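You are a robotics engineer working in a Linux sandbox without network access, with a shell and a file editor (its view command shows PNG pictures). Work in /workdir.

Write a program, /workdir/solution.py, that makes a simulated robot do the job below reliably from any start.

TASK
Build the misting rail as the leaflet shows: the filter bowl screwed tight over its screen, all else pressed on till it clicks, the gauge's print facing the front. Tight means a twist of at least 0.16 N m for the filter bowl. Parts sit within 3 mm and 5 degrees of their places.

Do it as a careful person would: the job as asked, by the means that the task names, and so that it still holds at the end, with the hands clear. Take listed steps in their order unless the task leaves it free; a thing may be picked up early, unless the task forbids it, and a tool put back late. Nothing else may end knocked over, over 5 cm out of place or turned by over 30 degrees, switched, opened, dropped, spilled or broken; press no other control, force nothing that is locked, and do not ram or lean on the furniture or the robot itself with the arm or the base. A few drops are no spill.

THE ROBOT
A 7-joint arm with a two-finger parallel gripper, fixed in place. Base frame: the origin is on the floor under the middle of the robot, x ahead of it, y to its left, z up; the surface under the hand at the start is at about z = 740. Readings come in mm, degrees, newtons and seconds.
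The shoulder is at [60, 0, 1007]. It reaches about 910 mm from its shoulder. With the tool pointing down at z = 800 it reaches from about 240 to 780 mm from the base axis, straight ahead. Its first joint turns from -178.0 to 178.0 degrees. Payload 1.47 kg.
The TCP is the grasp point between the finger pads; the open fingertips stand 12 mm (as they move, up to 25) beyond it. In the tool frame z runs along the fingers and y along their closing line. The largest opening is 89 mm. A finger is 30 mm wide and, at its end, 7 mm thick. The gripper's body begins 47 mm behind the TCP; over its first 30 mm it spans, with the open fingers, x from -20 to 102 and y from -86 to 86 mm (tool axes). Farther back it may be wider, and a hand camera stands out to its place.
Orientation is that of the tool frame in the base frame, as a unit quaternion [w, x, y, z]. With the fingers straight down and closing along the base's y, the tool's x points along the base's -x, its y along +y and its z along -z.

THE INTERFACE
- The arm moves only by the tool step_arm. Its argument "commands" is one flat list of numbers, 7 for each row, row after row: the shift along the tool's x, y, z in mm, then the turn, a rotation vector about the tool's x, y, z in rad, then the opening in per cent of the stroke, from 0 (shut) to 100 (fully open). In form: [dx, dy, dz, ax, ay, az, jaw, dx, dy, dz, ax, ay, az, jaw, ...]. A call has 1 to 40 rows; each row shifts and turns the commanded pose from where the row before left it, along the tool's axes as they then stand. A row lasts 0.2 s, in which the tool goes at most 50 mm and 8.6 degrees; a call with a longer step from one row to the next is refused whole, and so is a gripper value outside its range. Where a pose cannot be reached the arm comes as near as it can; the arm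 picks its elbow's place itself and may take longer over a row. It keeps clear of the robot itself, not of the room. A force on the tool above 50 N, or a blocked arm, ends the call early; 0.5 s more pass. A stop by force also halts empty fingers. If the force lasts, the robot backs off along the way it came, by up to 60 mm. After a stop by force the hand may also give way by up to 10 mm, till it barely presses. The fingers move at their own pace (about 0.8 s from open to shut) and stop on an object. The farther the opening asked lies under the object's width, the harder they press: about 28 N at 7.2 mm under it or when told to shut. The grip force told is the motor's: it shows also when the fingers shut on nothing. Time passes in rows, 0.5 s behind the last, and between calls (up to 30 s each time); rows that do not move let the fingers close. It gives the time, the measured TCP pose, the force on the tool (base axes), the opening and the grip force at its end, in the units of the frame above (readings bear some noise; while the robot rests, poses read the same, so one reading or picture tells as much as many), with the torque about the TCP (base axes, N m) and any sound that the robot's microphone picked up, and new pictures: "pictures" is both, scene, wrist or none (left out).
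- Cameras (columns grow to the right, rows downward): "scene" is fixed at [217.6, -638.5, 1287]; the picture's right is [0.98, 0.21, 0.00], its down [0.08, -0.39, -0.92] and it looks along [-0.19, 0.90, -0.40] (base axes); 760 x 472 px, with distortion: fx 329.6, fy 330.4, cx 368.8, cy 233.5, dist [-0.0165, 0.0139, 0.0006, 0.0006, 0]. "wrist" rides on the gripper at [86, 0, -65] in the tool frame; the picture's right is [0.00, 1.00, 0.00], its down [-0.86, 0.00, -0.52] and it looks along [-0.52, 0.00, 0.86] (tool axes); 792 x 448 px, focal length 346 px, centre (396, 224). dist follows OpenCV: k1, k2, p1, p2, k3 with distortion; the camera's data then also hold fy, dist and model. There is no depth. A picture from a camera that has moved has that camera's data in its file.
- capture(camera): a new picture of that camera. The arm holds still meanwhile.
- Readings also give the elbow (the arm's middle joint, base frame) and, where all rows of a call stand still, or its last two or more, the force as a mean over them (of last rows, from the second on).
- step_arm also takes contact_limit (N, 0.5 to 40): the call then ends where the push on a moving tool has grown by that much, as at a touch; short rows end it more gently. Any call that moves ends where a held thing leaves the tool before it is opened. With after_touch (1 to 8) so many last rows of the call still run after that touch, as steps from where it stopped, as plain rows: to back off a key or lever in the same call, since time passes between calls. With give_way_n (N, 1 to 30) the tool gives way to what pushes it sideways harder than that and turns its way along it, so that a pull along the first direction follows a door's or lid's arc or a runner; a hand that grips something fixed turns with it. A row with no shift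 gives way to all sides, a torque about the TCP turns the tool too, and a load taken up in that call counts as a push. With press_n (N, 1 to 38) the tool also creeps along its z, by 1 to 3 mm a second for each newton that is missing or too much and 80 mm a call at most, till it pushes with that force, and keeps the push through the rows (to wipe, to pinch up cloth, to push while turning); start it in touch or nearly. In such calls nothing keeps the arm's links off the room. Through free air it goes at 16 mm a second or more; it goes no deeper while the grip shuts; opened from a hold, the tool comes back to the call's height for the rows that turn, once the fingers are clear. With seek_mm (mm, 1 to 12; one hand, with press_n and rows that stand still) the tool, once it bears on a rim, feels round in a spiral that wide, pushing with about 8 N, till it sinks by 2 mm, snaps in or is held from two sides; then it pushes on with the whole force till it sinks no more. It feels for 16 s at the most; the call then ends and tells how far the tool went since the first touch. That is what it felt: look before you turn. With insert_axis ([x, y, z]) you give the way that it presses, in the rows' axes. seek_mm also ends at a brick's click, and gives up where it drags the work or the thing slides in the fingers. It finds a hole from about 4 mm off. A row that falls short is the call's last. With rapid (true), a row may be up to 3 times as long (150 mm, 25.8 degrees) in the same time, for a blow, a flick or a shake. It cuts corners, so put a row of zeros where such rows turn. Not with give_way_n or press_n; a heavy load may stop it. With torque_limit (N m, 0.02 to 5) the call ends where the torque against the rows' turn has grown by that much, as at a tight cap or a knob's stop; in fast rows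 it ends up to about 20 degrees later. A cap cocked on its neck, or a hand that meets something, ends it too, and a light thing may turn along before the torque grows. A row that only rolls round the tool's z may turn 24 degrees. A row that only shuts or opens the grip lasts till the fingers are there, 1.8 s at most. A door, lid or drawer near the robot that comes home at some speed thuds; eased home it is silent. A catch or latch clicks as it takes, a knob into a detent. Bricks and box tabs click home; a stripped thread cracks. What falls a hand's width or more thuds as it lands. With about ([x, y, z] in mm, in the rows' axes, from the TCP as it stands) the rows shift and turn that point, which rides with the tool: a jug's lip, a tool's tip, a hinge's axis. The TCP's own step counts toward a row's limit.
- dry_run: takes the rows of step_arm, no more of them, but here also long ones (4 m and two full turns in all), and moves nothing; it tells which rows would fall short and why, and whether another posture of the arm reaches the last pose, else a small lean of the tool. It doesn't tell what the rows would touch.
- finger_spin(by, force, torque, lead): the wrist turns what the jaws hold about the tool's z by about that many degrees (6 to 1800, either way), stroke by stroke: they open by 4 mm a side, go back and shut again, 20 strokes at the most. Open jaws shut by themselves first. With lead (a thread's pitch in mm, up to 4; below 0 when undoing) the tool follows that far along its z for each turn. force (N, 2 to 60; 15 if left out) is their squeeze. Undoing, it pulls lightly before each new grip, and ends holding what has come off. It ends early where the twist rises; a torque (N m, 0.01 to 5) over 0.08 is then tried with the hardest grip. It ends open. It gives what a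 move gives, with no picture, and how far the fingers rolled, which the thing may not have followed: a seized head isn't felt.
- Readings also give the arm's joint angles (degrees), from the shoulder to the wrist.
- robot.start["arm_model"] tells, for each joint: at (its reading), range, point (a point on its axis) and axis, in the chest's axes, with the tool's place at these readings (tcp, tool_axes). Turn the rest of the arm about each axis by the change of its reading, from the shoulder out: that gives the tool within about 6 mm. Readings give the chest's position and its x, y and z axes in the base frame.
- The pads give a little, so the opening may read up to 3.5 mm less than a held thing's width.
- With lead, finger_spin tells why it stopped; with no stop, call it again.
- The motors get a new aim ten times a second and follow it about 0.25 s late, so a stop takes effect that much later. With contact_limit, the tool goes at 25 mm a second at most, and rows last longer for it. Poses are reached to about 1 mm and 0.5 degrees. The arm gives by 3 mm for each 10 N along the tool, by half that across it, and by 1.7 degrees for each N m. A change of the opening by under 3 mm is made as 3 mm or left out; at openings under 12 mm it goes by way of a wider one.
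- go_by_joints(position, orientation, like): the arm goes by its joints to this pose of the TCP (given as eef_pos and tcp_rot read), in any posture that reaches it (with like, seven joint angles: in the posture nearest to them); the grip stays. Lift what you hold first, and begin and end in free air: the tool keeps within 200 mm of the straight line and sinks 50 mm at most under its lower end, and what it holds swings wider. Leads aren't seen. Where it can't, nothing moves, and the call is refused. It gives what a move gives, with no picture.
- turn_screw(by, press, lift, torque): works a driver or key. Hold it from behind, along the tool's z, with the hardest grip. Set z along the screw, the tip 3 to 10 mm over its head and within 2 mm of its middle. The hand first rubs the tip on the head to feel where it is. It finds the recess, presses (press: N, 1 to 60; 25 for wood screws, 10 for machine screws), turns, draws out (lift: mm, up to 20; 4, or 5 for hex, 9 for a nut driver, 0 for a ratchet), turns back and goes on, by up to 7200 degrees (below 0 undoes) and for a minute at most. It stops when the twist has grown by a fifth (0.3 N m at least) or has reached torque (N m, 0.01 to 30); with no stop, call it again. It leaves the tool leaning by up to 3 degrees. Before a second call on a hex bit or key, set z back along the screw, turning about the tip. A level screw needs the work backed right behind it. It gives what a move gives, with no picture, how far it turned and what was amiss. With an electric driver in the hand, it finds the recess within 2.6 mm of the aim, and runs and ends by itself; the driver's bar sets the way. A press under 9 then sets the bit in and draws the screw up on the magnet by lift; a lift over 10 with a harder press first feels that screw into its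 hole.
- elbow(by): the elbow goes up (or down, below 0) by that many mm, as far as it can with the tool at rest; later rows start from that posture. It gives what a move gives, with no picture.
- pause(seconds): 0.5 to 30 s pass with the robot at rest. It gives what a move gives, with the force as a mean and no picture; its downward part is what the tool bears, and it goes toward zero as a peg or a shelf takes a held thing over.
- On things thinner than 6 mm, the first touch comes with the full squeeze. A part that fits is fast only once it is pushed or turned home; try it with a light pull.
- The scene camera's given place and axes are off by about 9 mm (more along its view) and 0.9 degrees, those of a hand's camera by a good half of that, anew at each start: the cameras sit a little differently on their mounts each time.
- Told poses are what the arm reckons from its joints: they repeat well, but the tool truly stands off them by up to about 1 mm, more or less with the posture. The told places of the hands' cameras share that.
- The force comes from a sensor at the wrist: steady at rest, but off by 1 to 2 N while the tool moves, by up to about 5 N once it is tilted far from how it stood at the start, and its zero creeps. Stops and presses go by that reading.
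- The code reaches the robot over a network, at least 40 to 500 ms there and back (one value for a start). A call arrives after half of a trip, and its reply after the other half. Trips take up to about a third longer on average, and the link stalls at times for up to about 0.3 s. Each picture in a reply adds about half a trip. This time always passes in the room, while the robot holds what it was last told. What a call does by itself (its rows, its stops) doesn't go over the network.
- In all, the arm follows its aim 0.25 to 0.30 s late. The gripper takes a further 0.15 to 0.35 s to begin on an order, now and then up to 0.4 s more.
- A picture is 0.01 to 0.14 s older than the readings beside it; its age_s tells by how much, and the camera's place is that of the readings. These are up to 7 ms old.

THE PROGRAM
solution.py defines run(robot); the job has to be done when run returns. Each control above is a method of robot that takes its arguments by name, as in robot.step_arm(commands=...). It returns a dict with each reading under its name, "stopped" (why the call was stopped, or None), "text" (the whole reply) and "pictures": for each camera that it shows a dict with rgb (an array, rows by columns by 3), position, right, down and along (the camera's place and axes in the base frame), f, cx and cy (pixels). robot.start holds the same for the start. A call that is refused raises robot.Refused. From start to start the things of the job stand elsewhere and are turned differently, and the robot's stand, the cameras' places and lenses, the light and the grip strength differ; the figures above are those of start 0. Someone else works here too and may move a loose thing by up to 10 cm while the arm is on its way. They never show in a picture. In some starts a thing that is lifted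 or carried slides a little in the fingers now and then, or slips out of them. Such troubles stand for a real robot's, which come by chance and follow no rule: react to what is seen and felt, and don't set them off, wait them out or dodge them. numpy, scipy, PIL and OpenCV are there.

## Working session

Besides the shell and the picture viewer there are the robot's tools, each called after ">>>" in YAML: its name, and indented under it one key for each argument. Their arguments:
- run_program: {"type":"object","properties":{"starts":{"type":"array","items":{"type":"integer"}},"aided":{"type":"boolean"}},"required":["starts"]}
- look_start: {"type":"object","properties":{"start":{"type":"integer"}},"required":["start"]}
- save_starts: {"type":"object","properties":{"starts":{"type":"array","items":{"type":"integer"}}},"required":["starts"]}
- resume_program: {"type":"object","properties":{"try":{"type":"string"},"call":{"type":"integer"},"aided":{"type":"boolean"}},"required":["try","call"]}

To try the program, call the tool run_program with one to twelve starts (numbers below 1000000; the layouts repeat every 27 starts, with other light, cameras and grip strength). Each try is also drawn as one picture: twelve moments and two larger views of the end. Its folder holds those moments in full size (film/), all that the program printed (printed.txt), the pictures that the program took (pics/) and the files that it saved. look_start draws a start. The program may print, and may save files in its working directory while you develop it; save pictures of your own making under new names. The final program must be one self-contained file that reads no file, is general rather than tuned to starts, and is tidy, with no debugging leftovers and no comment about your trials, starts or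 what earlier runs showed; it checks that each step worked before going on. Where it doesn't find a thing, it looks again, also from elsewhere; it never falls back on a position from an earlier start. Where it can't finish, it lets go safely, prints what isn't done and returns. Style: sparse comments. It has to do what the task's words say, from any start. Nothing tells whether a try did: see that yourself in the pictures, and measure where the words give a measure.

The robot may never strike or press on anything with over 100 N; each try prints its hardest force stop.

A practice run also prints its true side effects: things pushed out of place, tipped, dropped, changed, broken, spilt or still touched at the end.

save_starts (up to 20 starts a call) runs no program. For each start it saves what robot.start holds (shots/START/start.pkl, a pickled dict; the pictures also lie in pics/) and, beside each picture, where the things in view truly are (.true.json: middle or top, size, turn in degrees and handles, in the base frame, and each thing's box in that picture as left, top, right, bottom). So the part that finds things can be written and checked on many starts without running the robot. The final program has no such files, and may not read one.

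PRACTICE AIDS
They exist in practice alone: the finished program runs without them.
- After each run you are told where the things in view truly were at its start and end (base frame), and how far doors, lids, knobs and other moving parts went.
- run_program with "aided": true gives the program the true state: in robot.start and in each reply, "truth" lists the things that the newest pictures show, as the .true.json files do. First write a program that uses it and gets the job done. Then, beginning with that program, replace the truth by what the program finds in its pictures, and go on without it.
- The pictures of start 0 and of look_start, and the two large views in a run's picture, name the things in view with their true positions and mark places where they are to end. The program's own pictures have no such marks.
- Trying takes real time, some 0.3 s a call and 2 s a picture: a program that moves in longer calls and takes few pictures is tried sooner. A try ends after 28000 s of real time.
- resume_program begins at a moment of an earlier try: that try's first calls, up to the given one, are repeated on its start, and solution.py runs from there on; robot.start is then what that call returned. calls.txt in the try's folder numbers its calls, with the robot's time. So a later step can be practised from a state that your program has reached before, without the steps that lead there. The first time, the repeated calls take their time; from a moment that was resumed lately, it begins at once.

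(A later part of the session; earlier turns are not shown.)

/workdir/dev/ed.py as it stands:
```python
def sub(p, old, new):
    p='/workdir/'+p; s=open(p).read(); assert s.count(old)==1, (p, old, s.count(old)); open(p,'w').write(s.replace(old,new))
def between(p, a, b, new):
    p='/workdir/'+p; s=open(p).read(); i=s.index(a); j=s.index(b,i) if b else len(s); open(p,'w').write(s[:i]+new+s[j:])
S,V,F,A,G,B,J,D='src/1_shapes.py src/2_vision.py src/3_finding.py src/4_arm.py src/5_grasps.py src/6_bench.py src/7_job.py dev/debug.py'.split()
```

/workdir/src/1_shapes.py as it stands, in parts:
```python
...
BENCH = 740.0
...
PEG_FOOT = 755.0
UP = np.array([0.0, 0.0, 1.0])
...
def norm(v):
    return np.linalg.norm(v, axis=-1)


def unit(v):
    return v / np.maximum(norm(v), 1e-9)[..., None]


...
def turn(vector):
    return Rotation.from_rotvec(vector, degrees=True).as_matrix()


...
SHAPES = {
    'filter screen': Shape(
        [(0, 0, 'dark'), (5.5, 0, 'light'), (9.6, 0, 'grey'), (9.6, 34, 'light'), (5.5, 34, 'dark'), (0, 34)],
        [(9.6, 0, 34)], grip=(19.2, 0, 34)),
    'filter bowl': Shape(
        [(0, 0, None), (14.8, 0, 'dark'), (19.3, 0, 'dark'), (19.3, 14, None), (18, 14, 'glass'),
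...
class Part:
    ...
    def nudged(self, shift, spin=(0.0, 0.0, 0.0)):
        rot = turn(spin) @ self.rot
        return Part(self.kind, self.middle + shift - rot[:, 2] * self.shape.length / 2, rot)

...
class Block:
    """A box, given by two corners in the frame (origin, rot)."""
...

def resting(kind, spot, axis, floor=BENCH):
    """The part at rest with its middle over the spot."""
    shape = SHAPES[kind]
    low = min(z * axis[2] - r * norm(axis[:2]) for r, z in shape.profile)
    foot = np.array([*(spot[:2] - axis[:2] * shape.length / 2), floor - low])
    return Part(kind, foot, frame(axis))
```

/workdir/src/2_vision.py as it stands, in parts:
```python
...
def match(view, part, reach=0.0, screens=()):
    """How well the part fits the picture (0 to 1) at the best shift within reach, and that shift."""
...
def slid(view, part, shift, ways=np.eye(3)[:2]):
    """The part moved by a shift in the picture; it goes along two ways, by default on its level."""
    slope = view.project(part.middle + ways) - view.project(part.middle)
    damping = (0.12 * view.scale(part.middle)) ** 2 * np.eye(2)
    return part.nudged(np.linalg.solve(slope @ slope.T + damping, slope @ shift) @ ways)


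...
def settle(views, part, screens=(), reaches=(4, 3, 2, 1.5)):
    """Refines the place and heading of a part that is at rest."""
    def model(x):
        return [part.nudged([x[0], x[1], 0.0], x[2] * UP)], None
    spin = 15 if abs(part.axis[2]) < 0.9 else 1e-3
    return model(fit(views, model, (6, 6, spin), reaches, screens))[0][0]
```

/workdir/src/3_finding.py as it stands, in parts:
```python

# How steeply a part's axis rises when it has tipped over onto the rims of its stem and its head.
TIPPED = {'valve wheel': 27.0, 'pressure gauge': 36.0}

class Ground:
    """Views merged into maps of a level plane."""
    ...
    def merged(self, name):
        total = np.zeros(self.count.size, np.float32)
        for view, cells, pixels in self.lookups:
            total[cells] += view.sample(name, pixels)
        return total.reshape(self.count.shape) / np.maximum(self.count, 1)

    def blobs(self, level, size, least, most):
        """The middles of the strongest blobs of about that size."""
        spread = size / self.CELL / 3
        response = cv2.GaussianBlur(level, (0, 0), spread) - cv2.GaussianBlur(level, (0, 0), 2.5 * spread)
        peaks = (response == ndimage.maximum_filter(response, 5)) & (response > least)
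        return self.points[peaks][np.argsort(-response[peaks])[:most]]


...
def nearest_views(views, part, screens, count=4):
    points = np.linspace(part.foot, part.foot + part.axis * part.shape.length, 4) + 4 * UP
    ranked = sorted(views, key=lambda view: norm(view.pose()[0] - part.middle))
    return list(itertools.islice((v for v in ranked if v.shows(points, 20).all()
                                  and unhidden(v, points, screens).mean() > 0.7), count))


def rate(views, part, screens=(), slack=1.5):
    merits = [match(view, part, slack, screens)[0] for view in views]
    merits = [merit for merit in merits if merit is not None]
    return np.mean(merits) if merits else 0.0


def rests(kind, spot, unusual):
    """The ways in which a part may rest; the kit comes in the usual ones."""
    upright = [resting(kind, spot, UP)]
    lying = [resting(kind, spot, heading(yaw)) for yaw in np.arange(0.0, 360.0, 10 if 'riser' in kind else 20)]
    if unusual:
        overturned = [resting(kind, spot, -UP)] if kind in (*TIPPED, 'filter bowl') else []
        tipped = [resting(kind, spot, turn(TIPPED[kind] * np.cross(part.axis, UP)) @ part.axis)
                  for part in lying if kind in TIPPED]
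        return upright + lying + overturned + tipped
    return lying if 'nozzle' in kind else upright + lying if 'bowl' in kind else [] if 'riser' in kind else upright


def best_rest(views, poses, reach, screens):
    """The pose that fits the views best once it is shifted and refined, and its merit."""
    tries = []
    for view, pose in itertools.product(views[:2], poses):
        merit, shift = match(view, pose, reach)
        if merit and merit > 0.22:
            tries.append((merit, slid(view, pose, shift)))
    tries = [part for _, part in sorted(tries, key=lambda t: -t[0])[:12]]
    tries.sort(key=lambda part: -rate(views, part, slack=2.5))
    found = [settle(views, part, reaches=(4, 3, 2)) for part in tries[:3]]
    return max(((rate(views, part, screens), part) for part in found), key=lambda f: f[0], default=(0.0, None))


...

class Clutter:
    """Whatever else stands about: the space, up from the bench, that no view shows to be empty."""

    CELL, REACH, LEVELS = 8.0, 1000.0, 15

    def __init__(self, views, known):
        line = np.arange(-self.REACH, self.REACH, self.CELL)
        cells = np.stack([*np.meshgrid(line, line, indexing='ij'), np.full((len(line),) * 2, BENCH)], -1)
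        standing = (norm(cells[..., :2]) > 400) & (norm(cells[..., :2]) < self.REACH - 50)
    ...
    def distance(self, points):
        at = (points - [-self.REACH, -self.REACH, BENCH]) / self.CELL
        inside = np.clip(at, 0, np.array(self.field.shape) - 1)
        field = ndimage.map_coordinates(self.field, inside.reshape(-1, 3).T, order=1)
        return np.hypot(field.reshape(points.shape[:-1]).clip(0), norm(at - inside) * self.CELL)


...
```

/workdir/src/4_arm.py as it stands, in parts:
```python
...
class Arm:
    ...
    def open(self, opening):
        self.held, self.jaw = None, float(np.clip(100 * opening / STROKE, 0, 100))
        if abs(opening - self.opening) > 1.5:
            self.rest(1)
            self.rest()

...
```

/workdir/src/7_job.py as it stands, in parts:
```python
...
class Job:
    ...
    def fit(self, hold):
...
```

```bash
cd /workdir; grep -n "strip" src/*.py | cut -c1-170; cat > /tmp/e.py <<'E'
exec(open('/workdir/dev/ed.py').read())
sub(S,'''def resting(kind''','''class Strip:
    """The wooden strip on whose pegs the risers come."""

    def __init__(self, centre, yaw):
        origin, rot = np.array([*centre, BENCH]), turn(yaw * UP)
        self.board = Block(origin, rot, (-91, -26, 0), (91, 26, PEG_FOOT - BENCH))
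        self.pegs = [origin + along * rot[:, 0] for along in (-66, -22, 22, 66)]
        self.solids = [self.board] + [Block(peg, rot, (-4, -4, 0), (4, 4, 26)) for peg in self.pegs]


def resting(kind''')
sub(F,'''# How steeply a part's axis rises when it has tipped over onto the rims of its stem and its head.
TIPPED = {'valve wheel': 27.0, 'pressure gauge': 36.0}''','''# How steeply a part's axis rises when it has tipped over onto two of its rims.
TIPPED = {'valve wheel': 27.0, 'pressure gauge': 36.0, 'orange nozzle': -44.0, 'blue nozzle': -44.0}''')
sub(F,"if kind in (*TIPPED, 'filter bowl') else []","if SHAPES[kind].radius > 15 else []")
between(F,"def best_rest(","class Clutter:",'''def propped(views, part, seen_in):
    """The part lifted and tilted, as where it lies on something, while it looks the same in one of the views."""
    ray = unit(seen_in.pose()[0] - part.middle)
    across = unit(np.cross(part.axis, ray))
    guesses = [part.nudged(lift * ray / ray[2], tilt * across)
               for lift in (0, 6, 12, 20, 28, 36) for tilt in (-40, -24, -12, 0, 12, 24, 40)]
    start = max(guesses, key=lambda guess: rate(views, guess, slack=3))

    def model(x):
        return [start.nudged(x[:3], x[3:])], None
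    return model(fit(views, model, (5, 5, 5, 10, 10, 10), (5, 4, 3, 2)))[0][0]


def best_rest(views, poses, reach, screens, anyhow=False):
    """The pose that fits the views best once it is shifted and refined, and its merit."""
    tries = []
    for view, pose in itertools.product(views[:2], poses):
        merit, shift = match(view, pose, reach)
        if merit and merit > 0.22:
            tries.append((merit, slid(view, pose, shift), view))
    tries = sorted(tries, key=lambda t: -t[0])[:12]
    likeliest = sorted((part for _, part, _ in tries), key=lambda part: -rate(views, part, slack=2.5))[:3]
    found = [settle(views, part, reaches=(4, 3, 2)) for part in likeliest]
    rated = [(rate(views, part, screens), part) for part in found]
    if anyhow and len(views) > 1:
        found = [propped(views, part, view) for merit, part, view in tries[:4] if merit > 0.36]
        rated += [(rate(views, part, screens) - 0.05, part) for part in found if part.lowest() > BENCH - 2]
    return max(rated, key=lambda f: f[0], default=(0.0, None))


def find_strip(views, blocks):
    ground = Ground(views, PEG_FOOT, blocks)
    wood = cv2.morphologyEx(np.uint8(ground.merged('wood') > 0.3), cv2.MORPH_CLOSE, np.ones((7, 7)))
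    labels, count = ndimage.label(cv2.morphologyEx(wood, cv2.MORPH_OPEN, np.ones((3, 3))))
    strips = []
    for label in range(1, count + 1):
        centre, (long, wide), yaw = cv2.minAreaRect(np.float32(ground.points[labels == label, :2]))
        if abs(max(long, wide) - 182) < 22 and abs(min(long, wide) - 52) < 16:
            strips.append(Strip(centre, yaw + 90 * (wide > long)))
    return min(strips, key=lambda strip: norm(strip.board.origin), default=None)


def find_on_pegs(views, kinds, strip, screens):
    """Candidates (merit, part) for the risers that stand on the strip."""
    risers = [resting(kind, peg, UP, PEG_FOOT) for peg in strip.pegs for kind in kinds if 'riser' in kind]
    return [best_rest(nearest_views(views, riser, screens), [riser], 12, screens) for riser in risers]


def find_lying(views, kinds, centre, radius, blocks, screens, unusual):
    """Candidates (merit, part) for the parts on the bench, or anywhere low if unusual places count."""
    ground = Ground(views, BENCH + 12, blocks)
    tinted, wood = ground.merged('tinted'), ground.merged('wood')
    plain, seen = np.maximum(ground.merged('plain'), wood), ground.count >= min(2, len(views))
    odd = ground.merged('odd') * (1 - wood * unusual)
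    spots = {None: [spot for spot in ground.blobs(odd * seen, 22, 0.06, 60)
                    if looks_alone(ground, spot, plain, tinted)]}
    whole, found = Ground(views, BENCH + 12), []
    for kind in kinds:
        colour = next((c for c in ('red', 'orange', 'blue') if c in SHAPES[kind].colours), None)
        if colour not in spots:
            spots[colour] = whole.blobs(whole.merged(colour), 22, 0.06, 30)
        for spot in spots[colour]:
            taken = any(solid.distance(spot + 12 * unusual * UP) < 4 for solid in screens)
            poses = [] if taken or norm(spot - centre) > radius else rests(kind, spot, unusual)
            if poses:
                nearest = nearest_views(views, poses[0], screens)
                found.append(best_rest(nearest, poses, 6 + 0.35 * SHAPES[kind].length, screens, unusual))
    return found


''')
E
echo
```

```text
src/3_finding.py:211:def find_strip(ground):
src/3_finding.py:212:    """The wooden strip with the risers' pegs."""
src/3_finding.py:215:    strips = []
src/3_finding.py:222:            strips.append(Block(np.array([*centre, BENCH]), turn(yaw * UP), (-92, -27, 0), (92, 27, 27)))
src/3_finding.py:223:    return min(strips, key=lambda strip: norm(strip.origin), default=None)
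src/3_finding.py:231:    strip = find_strip(ground) if any('riser' in kind for kind in kinds) else None
src/3_finding.py:232:    if strip:
src/3_finding.py:235:                peg = resting(kind, strip.origin + along * strip.rot[:, 0], UP, PEG_FOOT)
src/3_finding.py:240:        if norm(spot - centre) > radius or any(solid.distance(spot) < 4 for solid in screens + ([strip] if strip else [])):
src/3_finding.py:254:    return sorted(found, key=lambda f: -f[0]), strip
src/6_bench.py:17:        self.leaflets, self.rail, self.strip, self.clutter = [], None, None, None
src/6_bench.py:43:        return self.leaflets + rail + ([self.strip] if self.strip else [])
src/6_bench.py:66:        found, strip = find_parts(views, self.missing(), centre, radius, blocks, self.loose + self.fitted(), unusual)
src/6_bench.py:67:        self.strip = strip or self.strip
src/6_bench.py:78:        corners += [self.strip.corners()] if self.strip else []
src/6_bench.py:151:        for solid in self.leaflets + [self.clutter] + ([self.strip] if self.strip else []):
```

```bash
cd /workdir && wc -l src/*.py && cat /tmp/e.py && cat dev/ed.py dev/build.sh
```

```text
  251 src/1_shapes.py
  273 src/2_vision.py
  340 src/3_finding.py
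  304 src/4_arm.py
  111 src/5_grasps.py
  161 src/6_bench.py
  497 src/7_job.py
 1937 total
exec(open('/workdir/dev/ed.py').read())
sub(S,'''def resting(kind''','''class Strip:
    """The wooden strip on whose pegs the risers come."""

    def __init__(self, centre, yaw):
        origin, rot = np.array([*centre, BENCH]), turn(yaw * UP)
        self.board = Block(origin, rot, (-91, -26, 0), (91, 26, PEG_FOOT - BENCH))
        self.pegs = [origin + along * rot[:, 0] for along in (-66, -22, 22, 66)]
        self.solids = [self.board] + [Block(peg, rot, (-4, -4, 0), (4, 4, 26)) for peg in self.pegs]


def resting(kind''')
sub(F,'''# How steeply a part's axis rises when it has tipped over onto the rims of its stem and its head.
TIPPED = {'valve wheel': 27.0, 'pressure gauge': 36.0}''','''# How steeply a part's axis rises when it has tipped over onto two of its rims.
TIPPED = {'valve wheel': 27.0, 'pressure gauge': 36.0, 'orange nozzle': -44.0, 'blue nozzle': -44.0}''')
sub(F,"if kind in (*TIPPED, 'filter bowl') else []","if SHAPES[kind].radius > 15 else []")
between(F,"def best_rest(","class Clutter:",'''def propped(views, part, seen_in):
    """The part lifted and tilted, as where it lies on something, while it looks the same in one of the views."""
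    ray = unit(seen_in.pose()[0] - part.middle)
    across = unit(np.cross(part.axis, ray))
    guesses = [part.nudged(lift * ray / ray[2], tilt * across)
               for lift in (0, 6, 12, 20, 28, 36) for tilt in (-40, -24, -12, 0, 12, 24, 40)]
    start = max(guesses, key=lambda guess: rate(views, guess, slack=3))

    def model(x):
        return [start.nudged(x[:3], x[3:])], None
    return model(fit(views, model, (5, 5, 5, 10, 10, 10), (5, 4, 3, 2)))[0][0]


def best_rest(views, poses, reach, screens, anyhow=False):
    """The pose that fits the views best once it is shifted and refined, and its merit."""
    tries = []
    for view, pose in itertools.product(views[:2], poses):
        merit, shift = match(view, pose, reach)
        if merit and merit > 0.22:
            tries.append((merit, slid(view, pose, shift), view))
    tries = sorted(tries, key=lambda t: -t[0])[:12]
    likeliest = sorted((part for _, part, _ in tries), key=lambda part: -rate(views, part, slack=2.5))[:3]
    found = [settle(views, part, reaches=(4, 3, 2)) for part in likeliest]
    rated = [(rate(views, part, screens), part) for part in found]
    if anyhow and len(views) > 1:
        found = [propped(views, part, view) for merit, part, view in tries[:4] if merit > 0.36]
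        rated += [(rate(views, part, screens) - 0.05, part) for part in found if part.lowest() > BENCH - 2]
    return max(rated, key=lambda f: f[0], default=(0.0, None))


def find_strip(views, blocks):
    ground = Ground(views, PEG_FOOT, blocks)
    wood = cv2.morphologyEx(np.uint8(ground.merged('wood') > 0.3), cv2.MORPH_CLOSE, np.ones((7, 7)))
    labels, count = ndimage.label(cv2.morphologyEx(wood, cv2.MORPH_OPEN, np.ones((3, 3))))
    strips = []
    for label in range(1, count + 1):
        centre, (long, wide), yaw = cv2.minAreaRect(np.float32(ground.points[labels == label, :2]))
        if abs(max(long, wide) - 182) < 22 and abs(min(long, wide) - 52) < 16:
            strips.append(Strip(centre, yaw + 90 * (wide > long)))
    return min(strips, key=lambda strip: norm(strip.board.origin), default=None)


def find_on_pegs(views, kinds, strip, screens):
    """Candidates (merit, part) for the risers that stand on the strip."""
    risers = [resting(kind, peg, UP, PEG_FOOT) for peg in strip.pegs for kind in kinds if 'riser' in kind]
    return [best_rest(nearest_views(views, riser, screens), [riser], 12, screens) for riser in risers]


def find_lying(views, kinds, centre, radius, blocks, screens, unusual):
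    """Candidates (merit, part) for the parts on the bench, or anywhere low if unusual places count."""
    ground = Ground(views, BENCH + 12, blocks)
    tinted, wood = ground.merged('tinted'), ground.merged('wood')
    plain, seen = np.maximum(ground.merged('plain'), wood), ground.count >= min(2, len(views))
    odd = ground.merged('odd') * (1 - wood * unusual)
    spots = {None: [spot for spot in ground.blobs(odd * seen, 22, 0.06, 60)
                    if looks_alone(ground, spot, plain, tinted)]}
    whole, found = Ground(views, BENCH + 12), []
    for kind in kinds:
        colour = next((c for c in ('red', 'orange', 'blue') if c in SHAPES[kind].colours), None)
        if colour not in spots:
            spots[colour] = whole.blobs(whole.merged(colour), 22, 0.06, 30)
        for spot in spots[colour]:
            taken = any(solid.distance(spot + 12 * unusual * UP) < 4 for solid in screens)
            poses = [] if taken or norm(spot - centre) > radius else rests(kind, spot, unusual)
            if poses:
                nearest = nearest_views(views, poses[0], screens)
                found.append(best_rest(nearest, poses, 6 + 0.35 * SHAPES[kind].length, screens, unusual))
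    return found


''')
def sub(p, old, new):
    p='/workdir/'+p; s=open(p).read(); assert s.count(old)==1, (p, old, s.count(old)); open(p,'w').write(s.replace(old,new))
def between(p, a, b, new):
    p='/workdir/'+p; s=open(p).read(); i=s.index(a); j=s.index(b,i) if b else len(s); open(p,'w').write(s[:i]+new+s[j:])
S,V,F,A,G,B,J,D='src/1_shapes.py src/2_vision.py src/3_finding.py src/4_arm.py src/5_grasps.py src/6_bench.py src/7_job.py dev/debug.py'.split()
#!/bin/sh
# build.sh [extra files...]
cd /workdir && cat src/*.py "$@" > solution.py && python -c "import ast;ast.parse(open('/workdir/solution.py').read())" && wc -l solution.py
```

```bash
cd /workdir && cat src/1_shapes.py src/2_vision.py
```

```text
"""Builds the misting rail. Lengths are in mm, angles in degrees, forces in N."""
import contextlib
import functools
import itertools

import cv2
import numpy as np
from scipy import ndimage
from scipy.optimize import least_squares
from scipy.spatial import ConvexHull
from scipy.spatial.transform import Rotation

BENCH = 740.0
RAIL_TOP = 776.0
PEG_FOOT = 755.0
UP = np.array([0.0, 0.0, 1.0])

# Along the manifold: the filter head, then the six spigots.
STATIONS = (-135.1, -80.0, -25.0, 25.0, 67.0, 109.0, 151.0)


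class Trouble(Exception):
    """A step did not work out; place is where a part that went missing was last."""

    def __init__(self, message, place=None):
        super().__init__(message)
        self.place = place


def norm(v):
    return np.linalg.norm(v, axis=-1)


def unit(v):
    return v / np.maximum(norm(v), 1e-9)[..., None]


def heading(angle):
    a = np.radians(angle)
    return np.stack([np.cos(a), np.sin(a), 0.0 * a], -1)


def bearing(v):
    return np.degrees(np.arctan2(v[..., 1], v[..., 0]))


def wrap(angle):
    return (angle + 180.0) % 360.0 - 180.0


def turn(vector):
    return Rotation.from_rotvec(vector, degrees=True).as_matrix()


def turn_between(a, b):
    """The rotation vector from frame a to frame b, in a's axes."""
    return Rotation.from_matrix(a.T @ b).as_rotvec(degrees=True)


def frame(axis):
    """A frame with the given z axis; its x is as near to level as can be."""
    x = np.cross(UP, axis) if abs(axis[2]) < 0.99 else np.cross([0.0, 1.0, 0.0], axis)
    return np.column_stack([unit(x), np.cross(axis, unit(x)), axis])


class Shape:
    """A solid of revolution: rows of radius, height and the colour up to the next row."""

    def __init__(self, rows, bulk, grip=None, clear_from=np.inf, bore=0.0, open_ended=False):
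        self.profile = np.array([row[:2] for row in rows], float)
        self.colours = [row[2] for row in rows[:-1]]
        self.bulk = bulk
        self.grip = grip
        self.clear_from = clear_from
        self.bore = bore
        self.radius, self.length = self.profile.max(0)
        self.rims = [row for row in self.profile[int(open_ended):] if row[0] > 0]
        self.rims += [(bore, clear_from)] if bore else []

    def seen(self, points, eye):
        """Which points the solid itself does not hide from the eye."""
        steps = np.geomspace(0.5, 1.5 * max(self.length, 2 * self.radius), 18)
        ray = points[:, None] + unit(eye - points)[:, None] * steps[:, None]
        heights = self.profile[:, 1] + 1e-6 * np.arange(len(self.profile))
        wall = np.interp(ray[..., 2], heights, self.profile[:, 0], 0, 0)
        out = norm(ray[..., :2])
        return ~((out < wall - 0.12) & (out >= self.bore) & (ray[..., 2] < self.clear_from)).any(1)

    def outline(self, eye, spacing):
        """Points and tangents of the rims and silhouettes that show from the eye."""
        points, tangents = [], []
        for r, z in self.rims:
            angles = np.linspace(0, 360, int(6.3 * r / spacing) + 4, endpoint=False)
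            points.append(r * heading(angles) + z * UP)
            tangents.append(heading(angles + 90))
        for (r0, z0), (r1, z1) in zip(self.profile, self.profile[1:]):
            if z1 - z0 < 2:
                continue
            graze = (r0 + (r1 - r0) / (z1 - z0) * (eye[2] - z0)) / max(norm(eye[:2]), 1e-6)
            if abs(graze) >= 1:
                continue
            share = np.linspace(0.08, 0.92, int((z1 - z0) / spacing) + 2)[:, None]
            for side in (-1, 1):
                out = heading(bearing(eye) + side * np.degrees(np.arccos(graze)))
                edge = out * (r1 - r0) + (z1 - z0) * UP
                points.append(out * r0 + z0 * UP + share * edge)
                tangents.append(np.tile(unit(edge), (len(share), 1)))
        points, tangents = np.vstack(points), np.vstack(tangents)
        shown = self.seen(points, eye)
        return points[shown], tangents[shown]

    def patches(self, eye):
        """For each colour, surface points that face the eye and the area that each shows."""
        found = {}
        out = heading(np.arange(0.0, 360.0, 30.0))
        for (r0, z0), (r1, z1), colour in zip(self.profile, self.profile[1:], self.colours):
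            if colour is None:
                continue
            for share in (0.3, 0.7):
                r = r0 + share * (r1 - r0)
                points = r * out + (z0 + share * (z1 - z0)) * UP
                area = r * ((out * (z1 - z0) - (r1 - r0) * UP) * unit(eye - points)).sum(1)
                found.setdefault(colour, []).append(np.column_stack([points, area]))
        for colour, rows in found.items():
            rows = np.vstack(rows)
            rows = rows[rows[:, 3] > 0]
            rows = rows[self.seen(rows[:, :3], eye)]
            if len(rows):
                yield colour, rows[:, :3], rows[:, 3]


def riser_shape(length, colour):
    rows = [(0, 0, 'dark'), (4.3, 0, colour), (8.45, 0, colour), (8.45, 13, None), (6.4, 13, colour),
            (6.4, length - 6.3, None), (7.9, length - 6.3, colour), (7.9, length, colour),
            (3.85, length, colour), (3.85, length + 9, None), (2.6, length + 12, None), (0, length + 12)]
    return Shape(rows, [(8.5, 0, length), (4, length, length + 12)], grip=(15.8, length - 6.3, length))


def riser_tip_shape(colour):
    rows = [(6.4, 0, colour), (6.4, 10, None), (7.9, 10, colour), (7.9, 16.3, colour), (3.85, 16.3, colour),
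            (3.85, 25.3, None), (2.6, 28.3, None), (0, 28.3)]
    return Shape(rows, [(8, 0, 28.3)], open_ended=True)


def nozzle_shape(colour):
    rows = [(0, 0, None), (4.3, 0, colour), (10, 0, colour), (10, 19, colour), (4.8, 24, None),
            (2.7, 24, None), (2.7, 27, None), (0, 27)]
    return Shape(rows, [(10, 0, 21), (5, 21, 27)], grip=(20, 0, 19))


# bulk: cylinders (radius, from, to) that enclose it; grip: the width and the stretch to hold.
SHAPES = {
    'filter screen': Shape(
        [(0, 0, 'dark'), (5.5, 0, 'light'), (9.6, 0, 'grey'), (9.6, 34, 'light'), (5.5, 34, 'dark'), (0, 34)],
        [(9.6, 0, 34)], grip=(19.2, 0, 34)),
    'filter bowl': Shape(
        [(0, 0, None), (14.8, 0, 'dark'), (19.3, 0, 'dark'), (19.3, 14, None), (18, 14, 'glass'),
         (18, 48, None), (16.5, 53.5, 'glass'), (0, 54)],
        [(19.3, 0, 54)], grip=(38, 0, 49), clear_from=14, bore=14.8),
    'valve wheel': Shape(
        [(0, 0, 'dark'), (4.3, 0, 'red'), (8.8, 0, 'red'), (8.8, 14.5, 'red'), (16.3, 14.5, 'red'),
         (16.3, 23, 'red'), (14.2, 26, 'red'), (0, 26)],
        [(9, 0, 14.5), (16.5, 14.5, 26)], grip=(32.5, 14.5, 23.5)),
    'pressure gauge': Shape(
        [(0, 0, 'dark'), (4.3, 0, 'brass'), (10.2, 0, 'brass'), (10.2, 13.6, 'dark'), (20, 13.6, 'dark'),
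         (20, 28.7, None), (17.9, 30, 'light'), (0, 30)],
        [(11, 0, 13.6), (20, 13.6, 30)], grip=(40, 13.6, 28.7)),
    'short riser': riser_shape(55, 'grey'),
    'long riser': riser_shape(95, 'dark'),
    'short riser tip': riser_tip_shape('grey'),
    'long riser tip': riser_tip_shape('dark'),
    'orange nozzle': nozzle_shape('orange'),
    'blue nozzle': nozzle_shape('blue'),
    'filter head': Shape(
        [(14.2, 0, 'dark'), (14.2, 7.8, 'dark'), (4.85, 7.8, 'dark'), (4.85, 17.7, None), (3, 21, None), (0, 21)],
        [(14.2, 0, 8), (5, 8, 21)]),
    'spigot': Shape(
        [(3.85, 0, 'brass'), (3.85, 9, 'brass'), (2.57, 12, 'brass'), (0, 12)], [(4, 0, 12)]),
}


class Part:
    """A round part; foot is the middle of its lower end and rot's z its axis."""

    def __init__(self, kind, foot, rot):
        self.kind, self.foot, self.rot = kind, np.array(foot, float), rot
        self.shape = SHAPES[kind]

    @property
    def axis(self):
        return self.rot[:, 2]

    @property
    def middle(self):
        return self.foot + self.axis * self.shape.length / 2

    def carried(self, pos, rot):
        """This part, given in the frame (pos, rot), in that frame's parent."""
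        return Part(self.kind, pos + rot @ self.foot, rot @ self.rot)

    def within(self, pos, rot):
        return Part(self.kind, (self.foot - pos) @ rot, rot.T @ self.rot)

    def nudged(self, shift, spin=(0.0, 0.0, 0.0)):
        rot = turn(spin) @ self.rot
        return Part(self.kind, self.middle + shift - rot[:, 2] * self.shape.length / 2, rot)

    def distance(self, points):
        offset = points - self.foot
        z = offset @ self.axis
        out = np.sqrt(np.maximum((offset * offset).sum(-1) - z * z, 0))
        return np.min([np.maximum(out - r, np.maximum(low - z, z - high))
                       for r, low, high in self.shape.bulk], 0)


class Block:
    """A box, given by two corners in the frame (origin, rot)."""

    def __init__(self, origin, rot, low, high):
        self.origin, self.rot = origin, rot
        self.low, self.high = np.array(low, float), np.array(high, float)

    def distance(self, points):
        local = (points - self.origin) @ self.rot
        beyond = np.maximum(self.low - local, local - self.high)
        return norm(np.maximum(beyond, 0)) + np.minimum(beyond.max(-1), 0)

    def corners(self):
        return self.origin + np.array(list(itertools.product(*zip(self.low, self.high)))) @ self.rot.T


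class Rail:
    """The manifold; its front is at -y when the filter head is at -x."""

    def __init__(self, x, y, yaw):
        self.pose = np.array([x, y, yaw])
        self.origin, self.rot = np.array([x, y, RAIL_TOP]), turn(yaw * UP)
        self.stations = [Part('spigot' if i else 'filter head', self.origin + s * self.rot[:, 0], self.rot)
                         for i, s in enumerate(STATIONS)]
        self.plate = Block(self.origin, self.rot, (-167, -40, -36), (177, 40, -30))
        self.body = Block(self.origin, self.rot, (-159, -21, -36), (169, 21, 0))
        self.inlet = Block(self.origin, self.rot, (-183, -9, -26), (-160, 9, -6))
        self.solids = [self.plate, self.body, self.inlet] + self.stations


def resting(kind, spot, axis, floor=BENCH):
    """The part at rest with its middle over the spot."""
    shape = SHAPES[kind]
    low = min(z * axis[2] - r * norm(axis[:2]) for r, z in shape.profile)
    foot = np.array([*(spot[:2] - axis[:2] * shape.length / 2), floor - low])
    return Part(kind, foot, frame(axis))


# Colours as log brightness, log red/green and log blue/green against the bench: mean, spread.
COLOURS = {
    'red': ((-0.4, 0.88, -0.04), (0.7, 0.42, 0.2)),
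    'orange': ((-0.3, 0.6, -0.66), (0.7, 0.2, 0.3)),
    'blue': ((-0.4, -0.41, 0.52), (0.7, 0.26, 0.24)),
    'brass': ((-0.3, 0.17, -0.55), (1.2, 0.22, 0.42)),
    'nozzle tip': ((-0.9, 0.22, -0.8), (1.2, 0.17, 0.45)),
    'wood': ((-0.15, 0.28, -0.45), (0.6, 0.13, 0.2)),
    'dark': ((-1.05, 0.0, 0.0), (0.55, 0.25, 0.25)),
    'light': ((0.3, 0.0, 0.0), (0.33, 0.15, 0.15)),
    'grey': ((-0.55, 0.0, 0.0), (0.4, 0.17, 0.17)),
    'glass': ((-0.15, -0.02, 0.04), (0.45, 0.12, 0.12)),
}


def fingertip(opening):
    """How far the fingertips stand beyond the TCP."""
    return np.sqrt(54.7 ** 2 - (opening / 2 - 9.4) ** 2) - 30.04


def quaternion_frame(q):
    return Rotation.from_quat(np.roll(q, -1)).as_matrix()


class Camera:
    """What is learnt of the wrist camera: its mounting error and how the bench looks in it."""

    def __init__(self):
        self.mount = np.zeros(6)
        self.bench = np.full(3, 128.0)

    def balance(self, views):
        pixels = np.vstack([v.rgb[:290:4, ::4].reshape(-1, 3) for v in views]) + 8.0
        logs = np.log(pixels)
        centre = np.median(logs, 0)
        for _ in range(8):
            off = logs - centre
            near = (np.abs(off.mean(1)) < 0.3) & (np.ptp(off, axis=1) < 0.08)
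            centre = np.median(logs[near], 0) if near.any() else centre
        self.bench = np.exp(centre)


class View:
    """One picture of the wrist camera."""

    def __init__(self, reply, camera):
        picture = reply['pictures']['wrist']
        self.camera, self.rgb = camera, picture['rgb']
        self.told_pos = np.array(picture['position'], float)
        u, _, vt = np.linalg.svd(np.column_stack([picture['right'], picture['down'], picture['along']]))
        self.told_rot = u @ vt
        self.focal, self.centre = picture['f'], np.array([picture['cx'], picture['cy']]) - 0.5
        self.tool_pos, self.tool_rot = np.array(reply['eef_pos'], float), quaternion_frame(reply['tcp_rot'])
        self.opening = reply['gripper_width']
        self.size = np.array(self.rgb.shape[1::-1])
        self.maps = {}

    def pose(self, mount=None):
        mount = self.camera.mount if mount is None else mount
        return self.told_pos + self.told_rot @ mount[:3], self.told_rot @ turn(mount[3:])

    def project(self, points, mount=None):
        pos, rot = self.pose(mount)
        local = (points - pos) @ rot
        return self.focal * local[..., :2] / np.maximum(local[..., 2:], 1.0) + self.centre

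    def rays(self, pixels):
        flat = (pixels - self.centre) / self.focal
        return np.concatenate([flat, np.ones_like(flat[..., :1])], -1) @ self.pose()[1].T

    def scale(self, point):
        """Pixels for each mm at the point."""
        pos, rot = self.pose()
        return self.focal / max((point - pos) @ rot[:, 2], 1.0)

    def shows(self, points, margin=6):
        """Which points are in the picture and not behind a finger."""
        pixels = self.project(points)
        shown = ((pixels > margin) & (pixels < self.size - margin)).all(-1)
        eye = (self.pose()[0] - self.tool_pos) @ self.tool_rot
        local = (points - self.tool_pos) @ self.tool_rot
        tip = fingertip(self.opening)
        for x in (17, 8, 0, -8, -17):
            share = (eye[0] - x) / np.maximum(eye[0] - local[..., 0], 1e-3)
            y, z = np.abs(eye[1] + share * (local[..., 1] - eye[1])), eye[2] + share * (local[..., 2] - eye[2])
            beside = y - self.opening / 2
            shown &= ~((share < 1) & (z < tip + 3) & (beside > -1.5) & (beside < 11 + 0.45 * (tip - z))
                       & (np.abs(local[..., 1]) > self.opening / 2 + 2.5))
        return shown

    def map(self, name):
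        if name not in self.maps:
            self.maps[name] = self.make_map(name).astype(np.float16)
        return self.maps[name]

    def make_map(self, name):
        rgb, bench = self.rgb.astype(np.float32), np.float32(self.camera.bench)
        if name == 'smooth':
            return cv2.GaussianBlur(np.sqrt((rgb + 4) / bench) * 190, (0, 0), 0.7)
        if name == 'tone':
            ratio = (cv2.GaussianBlur(rgb, (0, 0), 0.6) + 8) / bench
            red, green, blue = np.log(ratio).transpose(2, 0, 1)
            return np.dstack([np.log(ratio.mean(2)), red - green, blue - green])
        if name == 'edge':
            # Edge strength from 0 to 1, as a vector at twice the edge normal's angle.
            dx, dy = (cv2.Sobel(np.float32(self.map('smooth')), -1, *d) / 8 for d in ((1, 0), (0, 1)))
            double = np.dstack([(dx * dx - dy * dy).sum(2), 2 * (dx * dy).sum(2)])
            power = norm(double)[..., None]
            return double / (power + 1e-6) * np.sqrt(power) / (np.sqrt(power) + 7)
        if name == 'thing':
            return cv2.morphologyEx(np.uint8(self.map('odd') > 0.3), cv2.MORPH_CLOSE, np.ones((9, 9)))
        tone = np.float32(self.map('tone'))
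        if name == 'plain':
            return norm(tone / np.float32([0.45, 0.1, 0.1])) < 1
        if name == 'speck':
            yellow = cv2.GaussianBlur(tone[..., 1] - tone[..., 2], (0, 0), 1)
            speck = cv2.morphologyEx(yellow, cv2.MORPH_TOPHAT, np.ones((15, 15)))
            return cv2.dilate(np.clip(speck * 5 - 0.2, 0, 1), np.ones((7, 7)))
        # The rest go by the tone against that of the wider surroundings.
        small = np.uint8(np.clip(cv2.resize(tone, None, fx=0.25, fy=0.25) * 70 + 160, 0, 255))
        contrast = tone - (np.float32(cv2.resize(cv2.medianBlur(small, 31), tuple(self.size))) - 159.5) / 70
        if name == 'tinted':
            return norm(contrast[..., 1:]) > 0.2
        return np.clip(norm(contrast / np.float32([0.6, 0.4, 0.4])) * 1.2 - 0.2, 0, 1)

    def pick(self, image, pixels):
        at = np.clip(np.rint(pixels), 0, self.size - 1).astype(int)
        return np.float32(image[at[..., 1], at[..., 0]])

    def sample(self, name, pixels):
        """A map's values at the pixels, or how like a colour they are."""
        if name not in COLOURS:
            return self.pick(self.map(name), pixels)
        mean, spread = np.float32(COLOURS[name])
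        off = (self.sample('tone', pixels) - mean) / spread
        if name in ('dark', 'light'):
            off[..., 0] *= off[..., 0] * mean[0] < 0
        return 1 / (1 + (off * off).sum(-1) ** 2 / 2)

    def interpolate(self, name, grid):
        """A map's values at a grid of places between the pixels."""
        left, top = np.clip(grid.min((0, 1)) - 3, 0, self.size - 2).astype(int)
        right, bottom = np.clip(grid.max((0, 1)) + 4, 2, self.size).astype(int)
        patch, at = np.float32(self.map(name)[top:bottom, left:right]), np.float32(grid - [left, top])
        return cv2.remap(patch, at[..., 0], at[..., 1], cv2.INTER_CUBIC, borderMode=cv2.BORDER_REPLICATE)

    def normals(self, points, tangents):
        pixels = self.project(points)
        along = unit(self.project(points + 0.1 * tangents) - pixels)
        return pixels, along[:, ::-1] * [-1, 1]

    def edge_offsets(self, pixels, normals, reach):
        """How far along each normal the likeliest edge lies, and its strength."""
        steps = np.arange(-reach - 1, reach + 1.01, 0.25)
        lines = self.interpolate('smooth', pixels[:, None] + normals[:, None] * steps[:, None])
        slope, steps = norm(lines[:, 4:] - lines[:, :-4]), steps[2:-2]
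        peak = (slope[:, 1:-1] >= slope[:, :-2]) & (slope[:, 1:-1] > slope[:, 2:])
        merit = np.minimum(slope[:, 1:-1], 25) * peak * np.exp(-(steps[1:-1] / reach) ** 2)
        best, rows = merit.argmax(1) + 1, np.arange(len(pixels))
        a, b, c = (slope[rows, best + k] for k in (-1, 0, 1))
        offsets = steps[best] + 0.125 * np.clip((a - c) / np.minimum(a - 2 * b + c, -1e-6), -1, 1)
        return offsets, b * (merit.max(1) > 0)


def unhidden(view, points, screens):
    shown = view.shows(points)
    if screens and len(points):
        eye = view.pose()[0]
        ray = points[:, None] + unit(eye - points)[:, None] * np.arange(4.0, min(norm(eye - points[0]), 220), 6)[:, None]
        for solid in screens:
            shown &= (solid.distance(ray) > 0.5).all(1)
    return shown


def outline(view, part, screens=(), pixels_apart=3.0):
    """The part's edges that the view shows, in the part's frame, and their share of all."""
    eye = (view.pose()[0] - part.foot) @ part.rot
    spacing = max(pixels_apart / view.scale(part.middle), part.shape.radius / 8)
    points, tangents = part.shape.outline(eye, spacing)
    shown = unhidden(view, part.foot + points @ part.rot.T, screens)
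    return points[shown], tangents[shown], shown.mean()


def match(view, part, reach=0.0, screens=()):
    """How well the part fits the picture (0 to 1) at the best shift within reach, and that shift."""
    points, tangents, share = outline(view, part, screens)
    if share < 0.45 or len(points) < 8:
        return None, np.zeros(2)
    pixels, normals = view.normals(part.foot + points @ part.rot.T, tangents @ part.rot.T)
    double = np.column_stack([normals[:, 0] ** 2 - normals[:, 1] ** 2, 2 * normals[:, 0] * normals[:, 1]])
    patches = []
    for colour, spots, area in part.shape.patches((view.pose()[0] - part.foot) @ part.rot):
        spots = part.foot + spots @ part.rot.T
        shown = unhidden(view, spots, screens)
        if shown.any():
            weight = area[shown] / np.sqrt(area[shown].sum())
            patches.append((colour, view.project(spots[shown]), weight))
    total = sum(weight.sum() for _, _, weight in patches) + 1e-6

    # Every side of the part has to find its edges.
    sides = np.maximum((pixels - pixels.mean(0)) @ heading(np.arange(0.0, 360.0, 60.0))[:, :2].T, 0) + 1e-3
    sides /= sides.sum(0)

    # A nozzle's ends look much alike but for its brass tip.
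    tip = part.foot + (part.shape.length - 1) * part.axis
    pointed = 'nozzle' in part.kind and part.axis @ unit(view.pose()[0] - tip) > -0.3

    def merit(shifts):
        edges = (view.sample('edge', pixels + shifts[:, None]) * double).sum(2)
        edges = 0.7 * edges.mean(1) + 0.3 * (edges @ sides).min(1)
        colours = sum(view.sample(c, at + shifts[:, None]) @ weight for c, at, weight in patches) / total
        brass = 0.8 + 0.4 * view.sample('nozzle tip', view.project(tip) + shifts) if pointed else 1
        return np.sqrt(np.maximum(edges, 1e-3) * np.maximum(colours, 1e-3)) * brass

    best, reach = np.zeros(2), reach * view.scale(part.middle)
    step = max(1.0, reach / 7)
    while True:
        line = np.arange(-round(reach / step), round(reach / step) + 1) * step
        shifts = best + np.stack(np.meshgrid(line, line), -1).reshape(-1, 2)
        merits = merit(shifts)
        best = shifts[merits.argmax()]
        if step <= 1:
            return float(merits.max()), best
        reach, step = step, max(1.0, step / 3)


def slid(view, part, shift, ways=np.eye(3)[:2]):
    """The part moved by a shift in the picture; it goes along two ways, by default on its level."""
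    slope = view.project(part.middle + ways) - view.project(part.middle)
    damping = (0.12 * view.scale(part.middle)) ** 2 * np.eye(2)
    return part.nudged(np.linalg.solve(slope @ slope.T + damping, slope @ shift) @ ways)


def fit(views, model, spread, reaches=(4, 3, 2, 1.5), screens=()):
    """Fits the edges of model(x) = (parts, camera mount) to the views; x is about 0 +- spread."""
    spread = np.array(spread, float)
    x = np.zeros(len(spread))
    for reach in reaches:
        parts, mount = model(x)
        varied = [model(x + step) for step in 0.01 * np.eye(len(x))]
        slopes, offsets, weights = [], [], []
        for view, (i, part) in itertools.product(views, enumerate(parts)):
            points, tangents, _ = outline(view, part, screens, 2.0)
            if len(points) < 5:
                continue
            world = part.foot + points @ part.rot.T
            normals = view.normals(world, tangents @ part.rot.T)[1]
            pixels = view.project(world, mount)
            offset, strength = view.edge_offsets(pixels, normals, reach)
            moved = [view.project(p[i].foot + points @ p[i].rot.T, m) for p, m in varied]
            slopes.append(((np.array(moved) - pixels) * normals).sum(2).T / 0.01)
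            offsets.append(offset)
            weights.append(np.clip((strength - 3) / 12, 0, 1))
        if not slopes:
            break
        slopes, offsets, weights = np.vstack(slopes), np.concatenate(offsets), np.concatenate(weights)
        prior, step = 4 / spread ** 2, np.zeros(len(x))
        for _ in range(5):
            robust = weights / (1 + ((offsets - slopes @ step) * 3 / reach) ** 2)
            step = np.linalg.solve(slopes.T @ (slopes * robust[:, None]) + np.diag(prior),
                                   slopes.T @ (robust * offsets) - prior * x)
        x += step
    return x


def settle(views, part, screens=(), reaches=(4, 3, 2, 1.5)):
    """Refines the place and heading of a part that is at rest."""
    def model(x):
        return [part.nudged([x[0], x[1], 0.0], x[2] * UP)], None
    spin = 15 if abs(part.axis[2]) < 0.9 else 1e-3
    return model(fit(views, model, (6, 6, spin), reaches, screens))[0][0]
```

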